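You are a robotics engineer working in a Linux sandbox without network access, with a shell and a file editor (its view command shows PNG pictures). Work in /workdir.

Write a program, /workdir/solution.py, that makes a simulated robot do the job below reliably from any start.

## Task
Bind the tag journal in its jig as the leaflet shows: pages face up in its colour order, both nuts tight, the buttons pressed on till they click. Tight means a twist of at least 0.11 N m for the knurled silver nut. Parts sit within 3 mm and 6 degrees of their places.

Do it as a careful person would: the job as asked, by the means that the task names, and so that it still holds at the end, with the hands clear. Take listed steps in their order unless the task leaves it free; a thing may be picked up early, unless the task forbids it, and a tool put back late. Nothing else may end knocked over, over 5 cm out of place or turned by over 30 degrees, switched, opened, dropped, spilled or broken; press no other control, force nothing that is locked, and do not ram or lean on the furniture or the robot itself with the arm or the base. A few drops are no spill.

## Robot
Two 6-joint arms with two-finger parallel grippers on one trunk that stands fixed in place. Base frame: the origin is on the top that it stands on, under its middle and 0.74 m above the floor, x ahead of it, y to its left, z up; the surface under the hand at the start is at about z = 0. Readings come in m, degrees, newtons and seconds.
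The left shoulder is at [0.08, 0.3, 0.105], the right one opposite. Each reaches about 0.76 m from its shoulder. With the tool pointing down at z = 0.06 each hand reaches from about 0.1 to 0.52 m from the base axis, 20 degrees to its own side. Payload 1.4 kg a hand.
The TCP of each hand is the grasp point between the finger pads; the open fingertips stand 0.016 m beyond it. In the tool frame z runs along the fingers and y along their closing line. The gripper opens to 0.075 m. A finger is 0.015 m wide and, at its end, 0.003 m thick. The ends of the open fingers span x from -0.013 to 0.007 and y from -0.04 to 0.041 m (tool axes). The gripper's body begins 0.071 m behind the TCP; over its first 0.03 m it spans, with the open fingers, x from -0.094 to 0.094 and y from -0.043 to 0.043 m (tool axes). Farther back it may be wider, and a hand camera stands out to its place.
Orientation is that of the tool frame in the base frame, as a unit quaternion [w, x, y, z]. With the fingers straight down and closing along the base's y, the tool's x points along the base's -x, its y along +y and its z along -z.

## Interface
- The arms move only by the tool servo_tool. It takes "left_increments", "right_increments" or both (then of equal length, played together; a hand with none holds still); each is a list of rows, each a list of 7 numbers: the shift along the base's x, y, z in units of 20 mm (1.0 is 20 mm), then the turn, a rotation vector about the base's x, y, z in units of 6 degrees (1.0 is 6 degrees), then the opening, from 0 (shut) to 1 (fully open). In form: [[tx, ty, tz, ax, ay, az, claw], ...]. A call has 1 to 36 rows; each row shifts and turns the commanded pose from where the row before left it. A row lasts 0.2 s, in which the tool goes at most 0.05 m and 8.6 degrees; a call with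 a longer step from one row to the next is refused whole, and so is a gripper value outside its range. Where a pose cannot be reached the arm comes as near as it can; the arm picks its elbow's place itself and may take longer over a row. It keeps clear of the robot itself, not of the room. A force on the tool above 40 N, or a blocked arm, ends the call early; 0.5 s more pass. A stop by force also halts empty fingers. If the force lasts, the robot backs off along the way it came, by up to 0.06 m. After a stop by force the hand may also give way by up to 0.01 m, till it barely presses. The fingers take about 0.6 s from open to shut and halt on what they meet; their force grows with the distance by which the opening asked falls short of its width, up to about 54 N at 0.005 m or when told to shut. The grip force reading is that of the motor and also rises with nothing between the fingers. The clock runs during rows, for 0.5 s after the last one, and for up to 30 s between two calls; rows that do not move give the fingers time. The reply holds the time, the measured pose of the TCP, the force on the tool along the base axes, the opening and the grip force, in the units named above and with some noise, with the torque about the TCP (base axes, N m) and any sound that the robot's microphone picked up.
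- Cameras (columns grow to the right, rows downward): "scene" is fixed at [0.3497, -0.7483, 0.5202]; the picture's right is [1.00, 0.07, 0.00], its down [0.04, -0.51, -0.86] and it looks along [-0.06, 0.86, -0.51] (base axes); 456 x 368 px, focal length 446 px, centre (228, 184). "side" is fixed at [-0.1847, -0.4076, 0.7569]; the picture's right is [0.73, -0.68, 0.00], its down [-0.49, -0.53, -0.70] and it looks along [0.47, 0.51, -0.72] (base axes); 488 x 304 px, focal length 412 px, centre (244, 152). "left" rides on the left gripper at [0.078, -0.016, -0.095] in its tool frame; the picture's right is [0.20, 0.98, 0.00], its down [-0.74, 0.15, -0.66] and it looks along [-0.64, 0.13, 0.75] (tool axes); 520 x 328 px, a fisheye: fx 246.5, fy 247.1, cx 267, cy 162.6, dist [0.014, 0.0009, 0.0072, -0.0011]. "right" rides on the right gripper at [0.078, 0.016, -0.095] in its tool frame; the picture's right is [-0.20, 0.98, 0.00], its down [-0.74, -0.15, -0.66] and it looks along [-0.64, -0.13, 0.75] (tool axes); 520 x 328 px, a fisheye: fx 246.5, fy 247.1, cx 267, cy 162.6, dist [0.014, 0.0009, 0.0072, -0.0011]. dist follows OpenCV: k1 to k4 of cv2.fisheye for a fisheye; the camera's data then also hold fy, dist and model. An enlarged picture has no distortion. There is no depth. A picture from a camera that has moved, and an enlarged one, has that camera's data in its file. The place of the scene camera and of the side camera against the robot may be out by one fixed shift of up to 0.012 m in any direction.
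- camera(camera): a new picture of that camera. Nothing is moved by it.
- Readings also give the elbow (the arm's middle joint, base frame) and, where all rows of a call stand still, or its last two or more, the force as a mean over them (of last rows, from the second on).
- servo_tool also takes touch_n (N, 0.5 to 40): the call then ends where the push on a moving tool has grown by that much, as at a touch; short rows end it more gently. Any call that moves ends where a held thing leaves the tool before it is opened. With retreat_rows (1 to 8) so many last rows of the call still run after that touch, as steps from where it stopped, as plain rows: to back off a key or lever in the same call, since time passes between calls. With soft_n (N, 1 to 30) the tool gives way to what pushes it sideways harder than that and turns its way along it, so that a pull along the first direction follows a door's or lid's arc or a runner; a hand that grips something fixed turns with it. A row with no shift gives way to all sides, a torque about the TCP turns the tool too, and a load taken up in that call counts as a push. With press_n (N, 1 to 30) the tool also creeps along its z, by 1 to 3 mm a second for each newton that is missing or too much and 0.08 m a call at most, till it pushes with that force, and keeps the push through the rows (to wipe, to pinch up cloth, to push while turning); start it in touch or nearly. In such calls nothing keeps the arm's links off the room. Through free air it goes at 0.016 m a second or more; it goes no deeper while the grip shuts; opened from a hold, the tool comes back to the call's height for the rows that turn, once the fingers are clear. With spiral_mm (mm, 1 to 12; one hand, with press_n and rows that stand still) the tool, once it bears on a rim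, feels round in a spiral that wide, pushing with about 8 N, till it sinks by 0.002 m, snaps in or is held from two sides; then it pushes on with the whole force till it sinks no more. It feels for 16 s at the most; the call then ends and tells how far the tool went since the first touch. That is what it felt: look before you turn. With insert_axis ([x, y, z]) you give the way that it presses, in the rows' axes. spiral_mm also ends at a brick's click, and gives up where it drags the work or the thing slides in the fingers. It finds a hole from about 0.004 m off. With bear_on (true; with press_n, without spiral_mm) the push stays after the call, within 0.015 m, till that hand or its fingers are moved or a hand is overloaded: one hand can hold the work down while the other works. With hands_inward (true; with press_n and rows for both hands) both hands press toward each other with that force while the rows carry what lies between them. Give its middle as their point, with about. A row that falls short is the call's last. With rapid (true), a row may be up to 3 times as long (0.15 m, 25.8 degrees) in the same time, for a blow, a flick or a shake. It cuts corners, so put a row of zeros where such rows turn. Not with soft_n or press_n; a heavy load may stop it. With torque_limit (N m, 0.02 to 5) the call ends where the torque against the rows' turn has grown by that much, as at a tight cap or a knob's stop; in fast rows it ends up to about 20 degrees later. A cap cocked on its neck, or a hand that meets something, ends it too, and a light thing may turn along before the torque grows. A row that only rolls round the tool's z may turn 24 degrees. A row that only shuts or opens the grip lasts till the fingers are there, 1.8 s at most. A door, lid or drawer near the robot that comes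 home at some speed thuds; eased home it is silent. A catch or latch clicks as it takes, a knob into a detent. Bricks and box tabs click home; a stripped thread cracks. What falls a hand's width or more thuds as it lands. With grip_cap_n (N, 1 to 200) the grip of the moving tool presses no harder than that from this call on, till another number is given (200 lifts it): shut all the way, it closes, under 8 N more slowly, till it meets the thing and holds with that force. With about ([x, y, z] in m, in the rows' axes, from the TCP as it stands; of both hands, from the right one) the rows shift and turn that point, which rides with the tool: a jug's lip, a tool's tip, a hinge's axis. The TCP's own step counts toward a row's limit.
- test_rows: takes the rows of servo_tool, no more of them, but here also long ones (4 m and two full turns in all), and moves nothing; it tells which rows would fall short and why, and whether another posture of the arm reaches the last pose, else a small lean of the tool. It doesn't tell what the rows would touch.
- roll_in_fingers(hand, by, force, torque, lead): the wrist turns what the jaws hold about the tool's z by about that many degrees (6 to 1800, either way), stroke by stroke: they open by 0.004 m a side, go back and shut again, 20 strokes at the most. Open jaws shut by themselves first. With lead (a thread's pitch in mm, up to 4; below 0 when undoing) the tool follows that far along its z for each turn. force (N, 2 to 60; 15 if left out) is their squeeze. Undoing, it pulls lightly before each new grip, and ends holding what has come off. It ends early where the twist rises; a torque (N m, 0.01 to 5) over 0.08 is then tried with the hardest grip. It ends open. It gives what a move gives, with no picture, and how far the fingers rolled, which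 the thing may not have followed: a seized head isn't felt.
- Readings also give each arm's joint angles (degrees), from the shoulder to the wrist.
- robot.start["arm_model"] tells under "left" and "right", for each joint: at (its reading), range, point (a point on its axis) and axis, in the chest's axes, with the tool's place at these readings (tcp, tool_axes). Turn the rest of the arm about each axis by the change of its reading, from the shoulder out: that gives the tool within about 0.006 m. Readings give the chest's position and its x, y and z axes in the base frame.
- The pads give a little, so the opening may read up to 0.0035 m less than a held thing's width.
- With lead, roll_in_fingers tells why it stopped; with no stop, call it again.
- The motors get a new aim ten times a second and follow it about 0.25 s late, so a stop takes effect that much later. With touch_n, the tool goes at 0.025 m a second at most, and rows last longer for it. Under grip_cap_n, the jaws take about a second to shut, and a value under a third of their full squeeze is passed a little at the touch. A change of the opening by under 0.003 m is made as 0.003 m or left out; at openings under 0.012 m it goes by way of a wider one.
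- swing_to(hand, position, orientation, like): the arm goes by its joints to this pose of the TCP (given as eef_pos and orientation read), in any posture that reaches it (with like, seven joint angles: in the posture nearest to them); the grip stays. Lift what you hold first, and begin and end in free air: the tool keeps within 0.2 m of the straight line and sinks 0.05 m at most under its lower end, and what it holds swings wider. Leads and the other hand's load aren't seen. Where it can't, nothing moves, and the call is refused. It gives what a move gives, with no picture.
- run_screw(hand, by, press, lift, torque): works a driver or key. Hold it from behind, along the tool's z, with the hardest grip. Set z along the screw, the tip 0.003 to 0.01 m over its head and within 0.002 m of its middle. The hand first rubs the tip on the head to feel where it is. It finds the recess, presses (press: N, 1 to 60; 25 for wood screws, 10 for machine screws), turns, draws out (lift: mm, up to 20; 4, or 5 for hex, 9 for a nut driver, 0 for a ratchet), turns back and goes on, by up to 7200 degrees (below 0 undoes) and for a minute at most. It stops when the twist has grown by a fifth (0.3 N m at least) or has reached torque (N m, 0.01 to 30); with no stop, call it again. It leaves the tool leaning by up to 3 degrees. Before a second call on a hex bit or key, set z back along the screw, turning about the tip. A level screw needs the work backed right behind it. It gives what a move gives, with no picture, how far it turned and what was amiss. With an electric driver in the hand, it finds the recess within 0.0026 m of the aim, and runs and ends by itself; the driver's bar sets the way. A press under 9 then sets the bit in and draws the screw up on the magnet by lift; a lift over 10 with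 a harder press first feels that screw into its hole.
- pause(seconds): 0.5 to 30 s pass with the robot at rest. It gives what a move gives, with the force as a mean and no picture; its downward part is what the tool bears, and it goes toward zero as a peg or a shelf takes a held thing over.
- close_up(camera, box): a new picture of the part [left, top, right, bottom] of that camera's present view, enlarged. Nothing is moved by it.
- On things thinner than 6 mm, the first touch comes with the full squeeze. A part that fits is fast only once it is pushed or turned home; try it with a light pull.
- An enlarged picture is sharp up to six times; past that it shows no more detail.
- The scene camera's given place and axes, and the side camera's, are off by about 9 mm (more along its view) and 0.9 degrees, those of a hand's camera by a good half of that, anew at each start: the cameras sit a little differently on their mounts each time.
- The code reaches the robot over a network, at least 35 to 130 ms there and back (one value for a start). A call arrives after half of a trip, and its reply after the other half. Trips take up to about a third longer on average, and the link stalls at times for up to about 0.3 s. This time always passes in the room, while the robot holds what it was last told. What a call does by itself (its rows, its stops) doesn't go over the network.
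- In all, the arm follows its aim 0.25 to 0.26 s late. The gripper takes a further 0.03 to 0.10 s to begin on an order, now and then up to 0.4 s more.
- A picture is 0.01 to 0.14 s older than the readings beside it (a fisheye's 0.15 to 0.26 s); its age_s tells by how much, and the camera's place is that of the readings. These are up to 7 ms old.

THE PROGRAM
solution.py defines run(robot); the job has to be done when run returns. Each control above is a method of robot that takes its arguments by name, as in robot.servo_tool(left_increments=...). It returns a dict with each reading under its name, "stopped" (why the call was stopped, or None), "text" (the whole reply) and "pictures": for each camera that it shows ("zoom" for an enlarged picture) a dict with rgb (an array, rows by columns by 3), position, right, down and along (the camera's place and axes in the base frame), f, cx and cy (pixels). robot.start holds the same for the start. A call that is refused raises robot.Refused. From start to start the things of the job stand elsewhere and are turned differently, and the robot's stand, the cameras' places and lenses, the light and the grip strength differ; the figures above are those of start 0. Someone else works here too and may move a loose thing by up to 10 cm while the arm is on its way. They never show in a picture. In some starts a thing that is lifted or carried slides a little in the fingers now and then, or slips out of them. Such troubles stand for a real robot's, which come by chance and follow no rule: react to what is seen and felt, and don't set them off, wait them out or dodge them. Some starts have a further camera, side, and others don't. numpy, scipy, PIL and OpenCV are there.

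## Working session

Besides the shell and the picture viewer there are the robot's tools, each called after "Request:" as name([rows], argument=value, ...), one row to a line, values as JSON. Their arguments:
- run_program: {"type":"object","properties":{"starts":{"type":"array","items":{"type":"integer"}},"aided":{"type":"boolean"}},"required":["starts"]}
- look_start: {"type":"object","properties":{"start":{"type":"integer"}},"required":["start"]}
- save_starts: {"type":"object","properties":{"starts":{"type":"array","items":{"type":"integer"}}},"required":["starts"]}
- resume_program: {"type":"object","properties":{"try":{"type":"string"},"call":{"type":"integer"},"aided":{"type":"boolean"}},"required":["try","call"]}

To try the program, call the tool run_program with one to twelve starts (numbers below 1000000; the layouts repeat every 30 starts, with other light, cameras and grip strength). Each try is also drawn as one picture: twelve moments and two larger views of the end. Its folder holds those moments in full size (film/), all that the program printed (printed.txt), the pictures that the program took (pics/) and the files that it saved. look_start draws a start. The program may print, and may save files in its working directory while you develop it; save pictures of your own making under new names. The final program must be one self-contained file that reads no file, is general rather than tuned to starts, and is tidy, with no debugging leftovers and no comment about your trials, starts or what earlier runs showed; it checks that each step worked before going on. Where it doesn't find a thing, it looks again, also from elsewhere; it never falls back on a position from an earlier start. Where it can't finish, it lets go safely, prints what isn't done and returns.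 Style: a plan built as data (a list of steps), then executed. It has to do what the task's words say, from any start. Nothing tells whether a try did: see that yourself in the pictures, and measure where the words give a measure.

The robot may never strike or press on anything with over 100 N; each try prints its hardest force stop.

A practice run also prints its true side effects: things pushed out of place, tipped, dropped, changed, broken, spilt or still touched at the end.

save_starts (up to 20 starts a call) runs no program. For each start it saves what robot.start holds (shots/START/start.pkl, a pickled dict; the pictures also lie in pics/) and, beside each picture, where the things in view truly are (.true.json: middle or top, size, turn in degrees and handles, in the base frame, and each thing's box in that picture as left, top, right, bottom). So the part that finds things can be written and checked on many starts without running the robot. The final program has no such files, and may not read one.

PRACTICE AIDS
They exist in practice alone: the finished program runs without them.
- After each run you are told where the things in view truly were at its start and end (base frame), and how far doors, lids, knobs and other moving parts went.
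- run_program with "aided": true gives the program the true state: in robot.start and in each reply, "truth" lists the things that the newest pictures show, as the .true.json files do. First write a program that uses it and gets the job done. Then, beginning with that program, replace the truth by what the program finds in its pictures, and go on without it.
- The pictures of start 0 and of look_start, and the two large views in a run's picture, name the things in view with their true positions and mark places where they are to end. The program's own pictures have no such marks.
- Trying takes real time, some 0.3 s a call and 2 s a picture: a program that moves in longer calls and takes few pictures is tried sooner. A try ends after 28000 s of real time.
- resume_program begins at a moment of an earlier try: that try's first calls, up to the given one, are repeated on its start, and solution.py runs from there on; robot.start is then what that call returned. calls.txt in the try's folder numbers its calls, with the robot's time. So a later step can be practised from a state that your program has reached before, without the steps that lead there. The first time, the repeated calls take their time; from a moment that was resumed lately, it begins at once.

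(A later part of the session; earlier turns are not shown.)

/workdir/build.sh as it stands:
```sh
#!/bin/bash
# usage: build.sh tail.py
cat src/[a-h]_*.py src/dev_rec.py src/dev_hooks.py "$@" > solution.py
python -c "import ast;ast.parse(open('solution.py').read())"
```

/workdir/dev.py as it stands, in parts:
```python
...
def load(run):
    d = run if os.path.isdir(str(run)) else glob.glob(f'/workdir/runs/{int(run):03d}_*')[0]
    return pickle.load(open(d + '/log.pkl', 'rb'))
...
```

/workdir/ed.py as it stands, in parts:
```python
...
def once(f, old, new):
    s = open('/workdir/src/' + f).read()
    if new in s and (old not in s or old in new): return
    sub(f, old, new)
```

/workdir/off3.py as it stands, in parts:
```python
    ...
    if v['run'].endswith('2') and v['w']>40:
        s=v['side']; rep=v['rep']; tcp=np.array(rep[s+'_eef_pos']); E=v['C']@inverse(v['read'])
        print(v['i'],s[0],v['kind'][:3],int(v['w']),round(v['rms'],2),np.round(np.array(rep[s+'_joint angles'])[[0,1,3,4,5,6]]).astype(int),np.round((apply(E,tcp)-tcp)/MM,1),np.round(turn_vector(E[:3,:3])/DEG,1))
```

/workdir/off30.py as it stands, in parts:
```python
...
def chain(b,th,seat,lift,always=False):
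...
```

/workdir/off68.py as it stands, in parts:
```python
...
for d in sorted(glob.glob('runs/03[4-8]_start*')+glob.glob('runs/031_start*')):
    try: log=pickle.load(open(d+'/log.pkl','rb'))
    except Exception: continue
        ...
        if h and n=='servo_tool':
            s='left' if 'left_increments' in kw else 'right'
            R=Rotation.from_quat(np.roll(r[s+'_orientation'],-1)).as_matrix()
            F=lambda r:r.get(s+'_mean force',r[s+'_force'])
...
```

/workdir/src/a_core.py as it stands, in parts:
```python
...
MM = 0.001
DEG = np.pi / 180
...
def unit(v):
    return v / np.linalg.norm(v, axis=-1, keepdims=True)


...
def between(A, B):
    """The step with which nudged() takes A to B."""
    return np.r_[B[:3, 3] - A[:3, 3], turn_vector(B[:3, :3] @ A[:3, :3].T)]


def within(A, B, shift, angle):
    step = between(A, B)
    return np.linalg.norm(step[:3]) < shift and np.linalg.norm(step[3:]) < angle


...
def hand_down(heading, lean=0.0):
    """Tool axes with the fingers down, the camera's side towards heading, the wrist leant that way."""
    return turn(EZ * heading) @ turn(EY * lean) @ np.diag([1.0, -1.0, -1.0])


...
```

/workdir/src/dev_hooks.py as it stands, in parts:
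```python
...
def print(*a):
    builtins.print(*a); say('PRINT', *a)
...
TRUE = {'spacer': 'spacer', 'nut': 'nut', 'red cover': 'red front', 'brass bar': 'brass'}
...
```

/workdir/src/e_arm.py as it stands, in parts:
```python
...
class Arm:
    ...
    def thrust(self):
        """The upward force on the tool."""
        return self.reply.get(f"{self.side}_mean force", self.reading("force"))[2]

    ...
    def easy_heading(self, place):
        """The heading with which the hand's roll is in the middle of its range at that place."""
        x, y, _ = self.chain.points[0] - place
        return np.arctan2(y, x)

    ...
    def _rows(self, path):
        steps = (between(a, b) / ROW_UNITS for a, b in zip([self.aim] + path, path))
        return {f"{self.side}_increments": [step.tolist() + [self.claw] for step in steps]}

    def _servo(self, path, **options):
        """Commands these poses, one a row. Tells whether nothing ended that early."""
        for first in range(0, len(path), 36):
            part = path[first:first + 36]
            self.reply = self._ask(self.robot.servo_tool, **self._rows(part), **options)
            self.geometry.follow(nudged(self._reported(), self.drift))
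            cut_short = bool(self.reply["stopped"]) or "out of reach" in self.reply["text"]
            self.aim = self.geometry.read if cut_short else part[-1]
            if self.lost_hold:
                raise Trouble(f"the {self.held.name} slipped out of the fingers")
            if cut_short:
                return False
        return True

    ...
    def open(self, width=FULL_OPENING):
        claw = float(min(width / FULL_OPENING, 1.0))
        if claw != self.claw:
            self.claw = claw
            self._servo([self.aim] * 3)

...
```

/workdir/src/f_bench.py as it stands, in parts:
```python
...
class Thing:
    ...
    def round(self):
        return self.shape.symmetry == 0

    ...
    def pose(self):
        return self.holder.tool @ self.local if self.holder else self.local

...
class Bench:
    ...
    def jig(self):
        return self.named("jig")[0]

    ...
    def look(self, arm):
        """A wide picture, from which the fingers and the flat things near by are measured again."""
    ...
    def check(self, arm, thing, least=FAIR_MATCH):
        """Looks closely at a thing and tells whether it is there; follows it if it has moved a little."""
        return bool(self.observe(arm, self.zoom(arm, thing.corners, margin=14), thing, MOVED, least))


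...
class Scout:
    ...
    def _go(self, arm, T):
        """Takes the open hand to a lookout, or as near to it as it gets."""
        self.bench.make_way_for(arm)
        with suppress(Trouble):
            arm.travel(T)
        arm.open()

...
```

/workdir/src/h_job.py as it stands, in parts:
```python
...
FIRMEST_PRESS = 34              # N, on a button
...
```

```bash
cd /workdir; cat > off70.py <<'E'
# dev: off70.py RUNDIR lo hi: joints, moments and commanded turns of pushes
import pickle,sys,numpy as np
from scipy.spatial.transform import Rotation
np.set_printoptions(precision=1,suppress=True,linewidth=220,floatmode='fixed')
log=pickle.load(open(sys.argv[1]+'/log.pkl','rb')); R0=None; C=np.zeros(6)
for i in range(int(sys.argv[2]),int(sys.argv[3])+1):
    n,kw,r=log[i]
    if n!='servo_tool': continue
    s='left' if 'left_increments' in kw else 'right'
    R=Rotation.from_quat(np.roll(r[s+'_orientation'],-1)); p=np.array(r[s+'_eef_pos'])*1000
    if R0 is None: R0,p0=R,p; print('x',R.as_matrix()[:,0]*57,'z',R.as_matrix()[:,2]*57)
    else: C+=np.array(kw[s+'_increments'])[:,:6].sum(0)*np.repeat([20,6],3)
    print(i,'cmd',C,'got',p-p0,(R*R0.inv()).as_rotvec(degrees=True),'F',np.array(r.get(s+'_mean force',r[s+'_force'])),'M',r[s+'_moment'],'J',np.array(r[s+'_joint angles'])[[0,1,3,4,5,6]],r.get('heard') or '', [l for l in r['text'].split('\n') if 'reach' in l or 'short' in l])
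E
python off70.py runs/042_start265 857 884; ./show.py 042:265 849 852 854 858 -c 4 -best
```

```text
x [ 54.4 -16.2   4.8] z [  5.8   2.4 -56.7]
857 cmd [0.0 0.0 0.0 0.0 0.0 0.0] got [0.0 0.0 0.0] [0.0 0.0 0.0] F [1.7 2.5 1.8] M [-0.02, 0.03, -0.02] J [  60.5   43.4   53.8   77.8   93.9 -103.3]  []
859 cmd [-0.8 -0.5 -2.5 -0.1 -0.0 -0.1] got [-0.9 -1.5 -4.9] [-0.2  0.0 -0.0] F [3.7 6.9 1.6] M [-0.01, 0.08, -0.04] J [  60.5   43.0   55.6   76.7   93.9 -103.3]  []
860 cmd [-1.1  0.1 -5.0 -0.1 -0.0 -0.1] got [-1.3 -0.8 -6.8] [-0.1  0.0  0.1] F [3.1 5.7 1.3] M [0.01, 0.08, 0.05] J [  60.6   43.0   56.1   76.1   93.9 -103.3]  []
861 cmd [-1.2  0.2 -7.5 -0.2 -0.0 -0.3] got [-0.8  0.1 -6.8] [-0.4 -0.2 -0.1] F [-3.3 -6.8 -2.0] M [0.04, 0.01, 0.05] J [  60.7   43.4   55.4   76.4   94.1 -103.1]  []
862 cmd [ -1.5  -0.2 -10.0  -0.1   0.1  -0.3] got [-1.0 -0.6 -8.7] [-0.4 -0.3 -0.3] F [3.7 6.0 4.0] M [-0.06, 0.1, 0.03] J [  60.7   43.2   56.3   75.9   94.2 -102.8]  []
863 cmd [ -1.8  -0.2 -12.5   0.0   0.3  -0.2] got [ 0.2 -1.5 -9.1] [-0.2 -0.4 -0.4] F [3.2 6.2 6.6] M [-0.06, 0.07, 0.01] J [  60.6   42.8   57.1   75.1   94.3 -102.9]  []
864 cmd [ -2.8   0.4 -15.0  -0.0   0.5  -0.1] got [  0.5  -1.2 -10.4] [-0.2 -1.0 -0.4] F [1.7 5.0 9.9] M [-0.09, 0.14, 0.0] J [  60.7   42.6   57.7   74.5   94.9 -102.8]  []
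865 cmd [ -3.9   0.9 -17.5   0.0   1.1   0.1] got [  0.6  -0.8 -10.6] [-0.2 -0.8 -0.4] F [0.1 1.9 9.1] M [-0.1, 0.15, -0.02] J [  60.7   42.8   57.3   74.7   94.7 -102.8]  []
866 cmd [ -5.1   1.0 -19.5   0.0   1.6   0.2] got [  1.1  -0.6 -10.6] [-0.3 -0.8 -0.1] F [ 1.0  3.1 11.7] M [-0.07, 0.18, -0.02] J [  60.7   42.9   57.3   74.7   94.7 -103.0]  []
867 cmd [ -6.7   1.1 -21.5   0.1   2.1   0.2] got [  1.2  -0.4 -10.9] [-0.1 -1.0 -0.1] F [-0.3  0.1 12.3] M [-0.1, 0.14, -0.05] J [  60.7   42.8   57.7   74.3   94.9 -103.0]  []
868 cmd [ -8.3   1.0 -23.5   0.1   2.7   0.2] got [  1.4  -0.5 -11.5] [-0.4 -0.9 -0.1] F [-3.0 -3.7 11.7] M [-0.16, 0.09, -0.03] J [  60.7   42.9   57.5   74.4   94.8 -103.1]  []
869 cmd [-10.0   1.0 -25.5   0.1   3.2   0.2] got [  1.4  -0.6 -11.6] [-0.0 -1.0 -0.2] F [ 0.4  1.9 16.1] M [-0.13, 0.12, 0.0] J [  60.7   42.6   58.1   73.9   94.8 -103.0]  []
870 cmd [-11.7   1.0 -27.5   0.0   3.9   0.2] got [  2.2  -1.1 -12.5] [ 0.1 -1.0 -0.4] F [-1.7 -2.3 14.0] M [-0.21, 0.05, -0.01] J [  60.5   42.5   58.4   73.6   94.7 -103.0]  []
871 cmd [-13.9   1.4 -29.5  -0.1   4.5   0.3] got [  1.5   0.3 -13.6] [-0.0 -1.1 -0.1] F [ 0.0 -1.1 16.0] M [-0.16, 0.16, 0.0] J [  60.7   42.7   58.3   73.5   94.9 -103.0]  []
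872 cmd [-15.6   1.0 -31.5  -0.2   5.2   0.3] got [  3.3  -0.3 -16.1] [-0.0 -0.9 -0.1] F [ 1.6  0.8 15.4] M [-0.12, 0.05, -0.05] J [  60.4   42.9   58.6   73.1   94.7 -103.3]  []
873 cmd [-18.5   0.9 -33.5  -0.3   5.8   0.3] got [  3.1  -0.2 -16.6] [-0.2 -1.2 -0.3] F [ 0.1 -2.9 15.5] M [-0.14, 0.03, 0.0] J [  60.6   42.9   58.7   73.0   95.0 -103.1]  []
874 cmd [-21.2   0.8 -35.5  -0.4   6.5   0.4] got [  2.8  -0.2 -16.8] [-0.5 -1.1 -0.0] F [-0.6 -4.2 15.6] M [-0.21, -0.1, -0.02] J [  60.6   43.3   58.1   73.5   94.9 -103.2]  []
875 cmd [-23.7   0.7 -37.5  -0.2   7.2   0.3] got [  2.9  -0.1 -17.3] [-0.3 -1.2 -0.4] F [ 1.9  0.5 19.8] M [-0.25, -0.06, -0.04] J [  60.6   43.1   58.6   73.0   95.0 -103.0]  []
876 cmd [-26.4   0.5 -39.5  -0.1   7.9   0.4] got [  2.6   0.5 -17.6] [-0.2 -1.4 -0.3] F [ 1.2 -2.8 19.2] M [-0.15, -0.18, 0.02] J [  60.7   42.9   58.9   72.7   95.1 -103.0]  []
877 cmd [-28.8   0.0 -41.5  -0.1   8.8   0.5] got [  2.1   0.0 -18.6] [-0.3 -1.2 -0.3] F [ 0.5 -3.2 20.4] M [-0.28, -0.19, -0.07] J [  60.7   43.0   59.1   72.7   95.1 -103.0]  []
878 cmd [-30.9  -0.1 -43.5  -0.1   9.5   0.5] got [  1.7  -0.3 -19.5] [-0.2 -1.2 -0.3] F [ 3.1 -0.7 23.2] M [-0.22, -0.06, 0.0] J [  60.7   42.7   59.8   72.1   95.1 -102.9]  []
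879 cmd [-32.8  -0.1 -45.5  -0.1  10.3   0.6] got [  1.9  -0.3 -19.9] [-0.2 -1.0 -0.3] F [ 0.8 -3.4 22.7] M [-0.27, -0.18, -0.08] J [  60.6   42.8   59.6   72.3   94.8 -103.0]  []
880 cmd [-34.8  -0.1 -47.5  -0.1  10.9   0.6] got [  1.5   0.0 -21.4] [-0.1 -1.0 -0.1] F [ 2.7 -1.1 25.8] M [-0.22, -0.09, -0.05] J [  60.7   42.8   60.0   72.0   94.8 -103.0]  []
881 cmd [-36.6  -0.2 -49.5  -0.1  11.5   0.6] got [  1.3   0.0 -22.6] [-0.1 -0.8 -0.1] F [ 3.8 -0.9 25.9] M [-0.26, -0.12, -0.03] J [  60.7   42.7   60.4   71.6   94.7 -103.1]  []
882 cmd [ -1.0  -0.3 -10.4  -0.2  -0.0   0.0] got [  1.5  -0.1 -10.4] [-0.5 -0.5  0.1] F [-0.2 -1.9 -1.8] M [0.05, -0.01, 0.02] J [  60.6   43.5   56.2   75.5   94.5 -103.4]  []
883 cmd [ -0.2  -0.8 -10.1  -0.4   0.0   0.2] got [-69.9 363.4  34.2] [ -8.8   1.9 136.7] F [ 0.1 -0.3 -0.1] M [-0.01, 0.0, 0.03] J [-27.5  -0.7 105.2  76.4  88.6 -87.0]  []
884 cmd [-211.9 -112.2  -47.1    8.6   10.6 -131.6] got [-209.6 -112.8  -47.6] [   7.4    8.1 -131.9] F [-0.5 -0.6  1.4] M [-0.04, 0.01, 0.01] J [ 69.6  11.8 110.3  55.4  89.8  38.2]  []
```

View /workdir/pics/m.png

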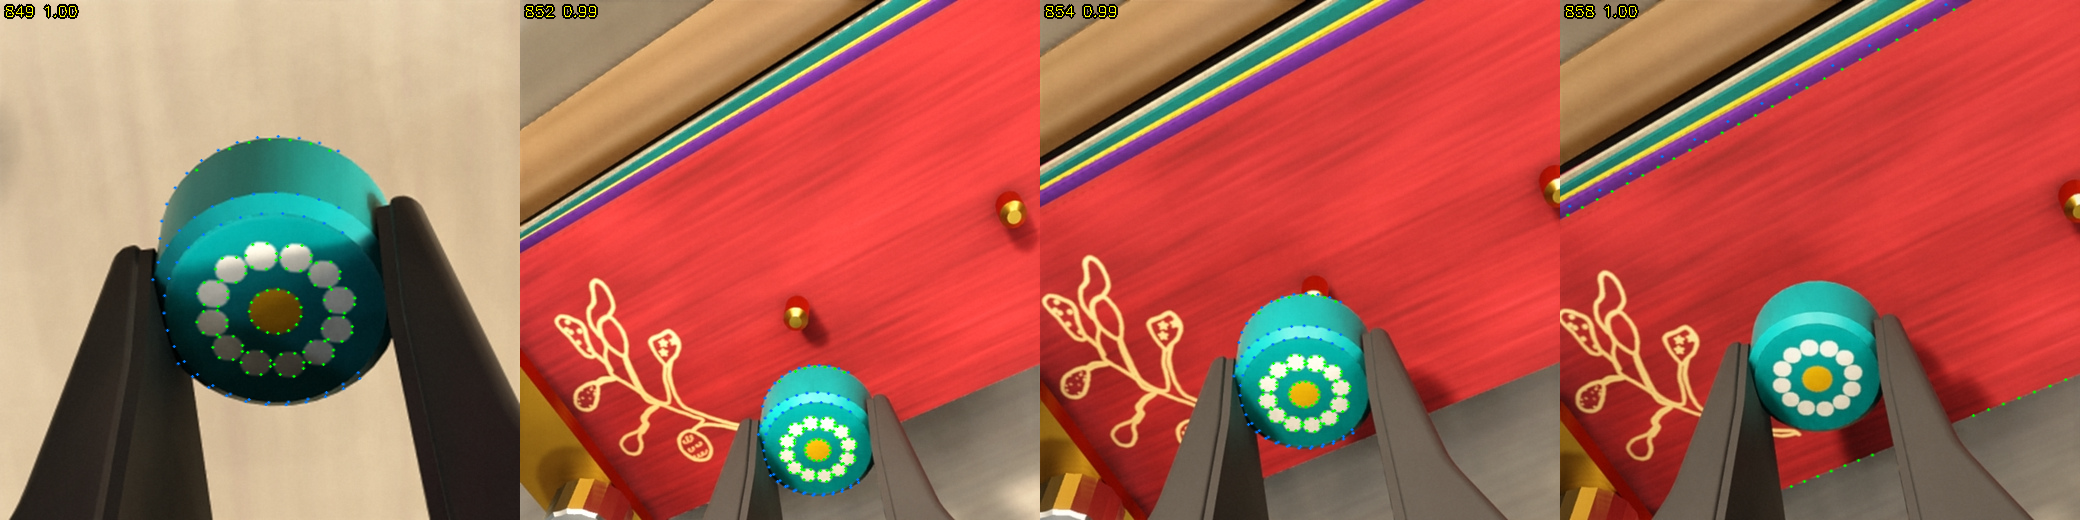

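```bash
cd /workdir; ./tr.py 042:265 882..925 -w 150 | grep -v " wide \|red cover\|stud None" | head -48; ./show.py 042:265 885 -c 4 -best; cp pics/m.png pics/m1.png; ./tr.py 042:295 825..832 -w 150 | grep obs;  ./tr.py 038:231 886..890 -w 150 | grep obs
```

```text
[882] servo r 20 tool [344.6 81.5 68.7] lag [3.1 0.4 1.0] F [0 -2 -2] Mz 0.02 op 16.4 57.4
[882] PRINT press on the teal button: the teal button has not clicked on, or has come loose again
[883] servo l 7 tool [271.5 459.8 126.7] lag [-0.1 0.3 1.0] F [0 0 0] Mz 0.03 op 28.6 0.1
[884] servo r 36 tool [135.3 -30.9 38.2] lag [3.7 -0.9 0.8] F [0 -1 1] Mz 0.01 op 16.4 57.7
[885] obs r teal button True q70/100/100 sh1.00 chi4/16/7 [0.9 0.4 1.7 6.9 -12.8 -1.6] at [0.2 1.0 15.4] 
[886] servo r 5 tool [131.0 -31.3 23.3] lag [-0.5 -1.2 0.8] F [0 -1 2] Mz 0.03 op 16.4 57.0
[887] servo r 8 tool [131.3 -31.0 20.4] lag [-0.2 -0.9 2.9] F [2 2 9] Mz 0.01 op 16.4 57.0
[888] servo r 3 tool [130.4 -30.7 18.7] lag [-1.1 -0.2 -0.2] F [0 -1 2] Mz 0.04 op 27.6 0.1
[889] servo r 7 tool [128.8 -31.0 41.4] lag [-1.6 -0.2 -2.3] F [1 0 -2] Mz 0.03 op 27.6 0.1
[890] obs r teal button True q94 sh1.00 chi3 [3.3 0.8 -2.4 -0.8 0.9 0.1] at [133.2 -29.6 3.8] 
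[891] servo r 10 tool [128.0 -30.9 97.2] lag [-0.8 0.2 -0.7] F [0 0 -2] Mz -0.01 op 27.6 0.0
[892] servo r 28 tool [270.1 -459.7 123.7] lag [0.1 0.4 -1.3] F [3 -2 1] Mz -0.04 op 27.6 0.0
[893] TEST True 14 every row is in reach
[893] WAY teal button [133.3 -29.6 8.8] [0.5 0.6 57.0] left cost 8 z [-0.5 -0.6 -57.0] x [1.0 0.3] op 36 
[895] servo l 45 tool [132.6 -29.9 79.7] lag [0.1 -0.1 2.4] F [1 0 2] Mz -0.03 op 28.6 0.1
[896] servo l 3 tool [132.7 -29.2 79.1] lag [0.2 0.6 0.5] F [0 -1 1] Mz -0.03 op 35.6 0.0
[898] obs l teal button True q93 sh1.00 chi7 [2.9 -0.3 -3.9 0.8 -0.4 -0.2] at [135.3 -30.1 0.1] L 
[899] servo l 10 tool [133.1 -30.5 36.0] lag [-1.5 -0.2 -0.6] F [0 -1 2] Mz -0.02 op 35.6 0.0
[900] obs l teal button True q97 sh1.00 chi6 [1.3 0.2 -0.4 0.1 0.3 0.1] at [135.8 -30.3 -0.0] L 
[901] servo l 11 tool [134.0 -29.8 20.2] lag [-1.1 0.6 -0.2] F [0 1 1] Mz 0.03 op 35.6 0.1
[902] obs l teal button True q98 sh1.00 chi1 [0.6 0.2 0.5 0.1 -0.0 0.1] at [135.9 -30.3 -0.1] L 
[903] servo l 5 tool [135.5 -30.0 17.8] lag [0.4 0.5 -0.7] F [0 0 2] Mz 0.02 op 35.6 0.2
[904] servo l 5 200 tool [135.1 -29.5 17.5] lag [-0.3 0.7 -0.6] F [-1 2 2] Mz -0.01 op 16.9 57.0
[905] servo l 7 tool [134.8 -30.8 43.3] lag [-0.4 -1.3 -2.2] F [0 -1 -2] Mz -0.06 op 16.9 57.7
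[906] obs l teal button True q99 sh0.99 chi0 [-0.1 0.7 0.6 -0.2 -0.3 -0.1] at [0.7 0.3 17.2] 
[908] servo l 38 tool [350.8 91.0 89.2] lag [0.4 0.0 0.9] F [2 -2 1] Mz 0.0 op 16.9 56.7
[909] obs l teal button True q100 sh1.00 chi2 [-0.1 -0.2 0.4 1.6 -0.6 -3.6] at [0.7 0.3 17.2] 
[909] obs l stud True q92 sh1.00 chi0 [-0.0 0.7 -0.1 -0.0 -0.3 0.0] at [343.3 79.1 50.2] 
[910] servo l 5 tool [345.0 81.8 82.5] lag [0.8 1.6 0.3] F [2 0 1] Mz -0.03 op 16.9 56.9
[911] obs l teal button True q100 sh1.00 chi2 [-0.1 -0.3 0.5 1.6 -0.5 -2.9] at [0.8 0.3 17.0] 
[911] obs l stud True q99 sh0.76 chi5 [0.1 0.2 -2.0 2.3 -0.9 0.0] at [342.9 78.7 50.0] 
[912] servo l 7 tool [344.6 81.4 77.7] lag [1.0 1.6 -0.2] F [5 -2 1] Mz -0.03 op 16.6 57.1
[913] obs l teal button True q99 sh0.99 chi1 [-0.1 -0.2 0.3 1.4 -0.4 -2.4] at [0.8 0.3 16.9] 
[914] servo l 4 tool [344.3 78.6 76.1] lag [0.6 -1.1 0.2] F [4 -2 1] Mz 0.0 op 16.6 56.8
[915] obs l teal button True q100 sh0.99 chi1 [-0.1 -0.3 0.4 1.2 -0.4 -2.1] at [0.8 0.3 16.9] 
[916] servo l 5 tool [343.4 80.1 72.5] lag [-0.2 0.3 -1.1] F [4 -2 0] Mz -0.04 op 16.6 57.3
[917] servo l 5 tool [343.9 80.4 71.7] lag [0.1 0.8 0.6] F [-1 1 0] Mz 0.01 op 16.6 57.6
[918] servo l 5 tool [344.5 79.9 68.8] lag [0.9 0.6 0.3] F [0 0 2] Mz -0.01 op 16.6 56.5
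[918] SINKS teal button True from [0.6 -0.9 3.0] to [0.8 0.0 -4.0]
[919] servo l 5 tool [344.3 79.6 67.5] lag [1.2 0.4 1.0] F [4 -2 4] Mz 0.01 op 16.6 57.1
[920] servo l 5 tool [343.5 78.8 67.1] lag [0.8 -0.4 2.6] F [1 1 6] Mz 0.01 op 16.6 57.5
[921] servo l 5 tool [343.4 78.7 66.7] lag [0.6 -1.0 4.2] F [-1 3 8] Mz 0.03 op 16.6 57.0
[922] servo l 5 tool [343.4 78.8 66.3] lag [0.4 -1.5 5.8] F [-2 3 11] Mz 0.01 op 16.6 57.3
[923] servo l 5 tool [343.3 79.3 64.9] lag [0.1 -1.5 6.4] F [-3 5 12] Mz 0.0 op 16.6 57.4 heard: snap
[924] servo l 5 tool [344.0 78.9 66.7] lag [0.3 -0.8 -0.1] F [-6 4 -3] Mz 0.05 op 16.6 57.3
[925] servo l 3 tool [344.0 79.1 66.8] lag [0.3 -0.6 0.0] F [0 0 0] Mz 0.02 op 27.8 0.0
[830] obs r teal button True q62/99 sh1.00 chi2/13 [0.8 0.4 1.6 6.2 -11.6 -1.0] at [-0.3 1.3 15.4] 
[889] obs r teal button True q100 sh0.99 chi4 [-0.1 0.3 0.3 3.0 -2.2 3.0] at [1.1 0.7 15.9] 
```

```bash
cd /workdir; cat > off71.py <<'E'
# dev: lean of the grasp, and lateral lag at the end of each button press
import glob,re,numpy as np
rows=[]
for f in sorted(glob.glob('runs/03[0-8]_*/trace.txt')+glob.glob('runs/042_*/trace.txt')):
    L=open(f).read().split('\n'); way=None
    for i,l in enumerate(L):
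        if ' WAY ' in l and 'button' in l:
            v=re.findall(r'\[([^\]]*)\]',l); ax=np.array(v[2].split(),float); z=np.array(v[3].split(),float)
            way=np.degrees(np.arccos(np.clip(-ax@z/np.linalg.norm(ax)/np.linalg.norm(z),-1,1))),re.search(r'cost (\d+)',l)[1]
        if 'SINKS' in l and 'button True' in l:
            last=L[i-1]; ok='snap' in last; j=i
            while not ok and j+2<len(L) and 'servo' in L[j+1]:
                j+=1
                if 'PRINT' in L[j+1]: break
                last=L[j]; ok='snap' in last
            lag=np.array(re.search(r'lag \[([^\]]*)\]',last)[1].split(),float); F=re.search(r'F \[([^\]]*)\]',last)[1].split()[2]
            rows.append((round(way[0]),round(np.hypot(*lag[:2]),1),int(F),ok,l.split()[2],f.split('/')[1],way[1]))
import collections
for lean in sorted({r[0] for r in rows}):
    v=[r for r in rows if r[0]==lean]; print(lean,len(v),'failed',[r[1:] for r in v if not r[3]],'lag pct',np.percentile([r[1] for r in v if r[3]] or [0],[50,90,100]).round(1))
E
python off71.py
```

```text
0 114 failed [(np.float64(9.0), 35, False, 'teal', '038_start231', '15')] lag pct [2.  4.2 8.5]
5 8 failed [(np.float64(38.5), 26, False, 'teal', '042_start265', '24'), (np.float64(32.9), 25, False, 'teal', '042_start295', '32')] lag pct [1.8 3.4 3.5]
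10 5 failed [] lag pct [1.2 2.4 3. ]
15 2 failed [] lag pct [2.  2.5 2.6]
40 2 failed [] lag pct [ 8.1 11.9 12.9]
```

```bash
cd /workdir; cat > e9.py <<'E'
from ed import *
once('g_reach.py', "3 * max(abs(lean) / DEG - 15, 0) * (fitting", "2 * abs(lean) / DEG * (fitting")
once('g_reach.py', "a leaning hand pries it loose as the pressure eases.", "a leaning hand tips it, or pries it loose as the pressure eases.")
once('e_arm.py', '''    def grips(self, thing):''', '''    @property
    def sideways_lag(self):
        """How far the tool stays beside its command."""
        return np.linalg.norm(between(self.aim, self.geometry.read)[:2])

    def grips(self, thing):''')
once('h_job.py', "if arm.latched or arm.thrust > FIRMEST_PRESS:", "if arm.latched or arm.thrust > FIRMEST_PRESS or arm.sideways_lag > 15 * MM:")
once('f_bench.py', '''FAIR_MATCH = 0.62
''', '''FAIR_MATCH = 0.62
FARTHEST_MATCH = 18 * MM        # of a small part; what is matched farther off may be its neighbour
''')
once('f_bench.py', '''            share = max(share, 0.7 * sighting.share)
''', '''            if thing.small and not within(sighting.pose, thing.pose, FARTHEST_MATCH, np.inf):
                continue
            share = max(share, 0.7 * sighting.share)
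''')
E
python e9.py; diff -r old/src_042 src | grep -v "state.py\|Only in"; grep -n "def within" -A5 src/a_core.py; grep -n "symmetry" src/b_shapes.py
```

```text
diff -r old/src_042/e_arm.py src/e_arm.py
54a55,59
>     @property
>     def sideways_lag(self):
>         """How far the tool stays beside its command."""
>         return np.linalg.norm(between(self.aim, self.geometry.read)[:2])
> 
diff -r old/src_042/f_bench.py src/f_bench.py
64a65
> FARTHEST_MATCH = 18 * MM        # of a small part; what is matched farther off may be its neighbour
162a164,165
>                 continue
>             if thing.small and not within(sighting.pose, thing.pose, FARTHEST_MATCH, np.inf):
diff -r old/src_042/g_reach.py src/g_reach.py
25c25
<     A button is best held upright; a leaning hand pries it loose as the pressure eases.
---
>     A button is best held upright; a leaning hand tips it, or pries it loose as the pressure eases.
31c31
<             prying = 3 * max(abs(lean) / DEG - 15, 0) * (fitting and thing.kind is not NUT)
---
>             prying = 2 * abs(lean) / DEG * (fitting and thing.kind is not NUT)
diff -r old/src_042/h_job.py src/h_job.py
302c302
<             if arm.latched or arm.thrust > FIRMEST_PRESS:
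---
>             if arm.latched or arm.thrust > FIRMEST_PRESS or arm.sideways_lag > 15 * MM:
84:def within(A, B, shift, angle):
85-    step = between(A, B)
86-    return np.linalg.norm(step[:3]) < shift and np.linalg.norm(step[3:]) < angle
87-
88-
89-def righting(axis):
39:    def __init__(self, symmetry, decal=None, least_contrast=0):
40:        self.symmetry, self.decal, self.least_contrast = symmetry, decal, least_contrast
78:        return self.symmetry == 0 and abs(unit(eye)[2]) < min(0.45, 0.65 * height / width)
```

```bash
cd /workdir; cat src/test_survey.py
```

```text
def _survey_only(robot):
    b = Binder(robot); B = b.bench
    b.achieves(PLAN[0]); print('survey', len(robot.log), b.scout.missing())
    for name in b.scout.missing():
        try: _find(b.scout, name)
        except Trouble as e: print(e)
        print('after find', len(robot.log), b.scout.missing()); break
    jig, pile, out = B.jig, 0, []
    def do(name, seat, lift):
        L = [t for t in B.named(name) if t.loose]
        if not L: return
        th = max(L, key=b.scout._urgency)
        try:
            r = b.planner.way(th, seat, lift)
            if r.cost > 65 or r.rest is not None: out.append(f"{name}:{r.arm.side[0]}{r.cost:.0f}{'R' * (r.rest is not None)}")
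        except Trouble as e: out.append('!! ' + str(e)); return
        th.local, th.fitted = raised(seat, -.003), True
    B.make_way_for = lambda arm: None
    for arm in B.arms: B.park(arm)
    for n in LAYERS: do(n, raised(jig.pose, pile + .003), .06 - pile); pile += PARTS[n].kind.height
    for y in (.018, -.018): do('nut', jig.pose @ pose((0, y, .044)), .02)
    for n in STUD_X: do(n, jig.pose @ pose((STUD_X[n] * MM, 0, .04)), .02)
    print(*out)
def run(robot): dev_run(robot, _survey_only)
```

```bash
cd /workdir; python - <<'E'
s=open('src/test_survey.py').read()
if 'AUDIT' not in s:
    s=s.replace("    jig, pile, out = B.jig, 0, []\n", '''    jig, pile, out = B.jig, 0, []
    T0 = robot.start['truth']; offs, used = {}, []  # AUDIT
    for t in B.things:
        if t.round or t.name == 'jig': continue
        key = TRUE.get(t.name, t.name.replace(' page', ' tag')); c = [u for u in T0 if key in u['name']]
        if c:
            u = min(c, key=lambda u: np.linalg.norm(u['centre'] - t.middle)); used.append(id(u))
            offs[t.name + str(len(offs))] = np.round((u['centre'] - t.middle) / MM).astype(int).tolist()
    print('off', {k: v for k, v in offs.items() if np.linalg.norm(v) > 14}, 'doubles', len(used) - len(set(used)))
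    agree = []
    for arm in B.arms:
        place = jig.middle; foot = arm.chain.points[0]; span = (place - foot)[:2]
        b.scout._go(arm, pose((*(foot[:2] + unit(span) * min(np.linalg.norm(span) + .02, .44)), .12), hand_down(arm.easy_heading(place))))
        B.look(arm); agree.append(B.check(arm, jig))
    print('jig seen', agree, np.round(jig.middle / MM))
''')
    open('src/test_survey.py','w').write(s)
E
./build.sh src/test_survey.py
```

```text
(no output)
```

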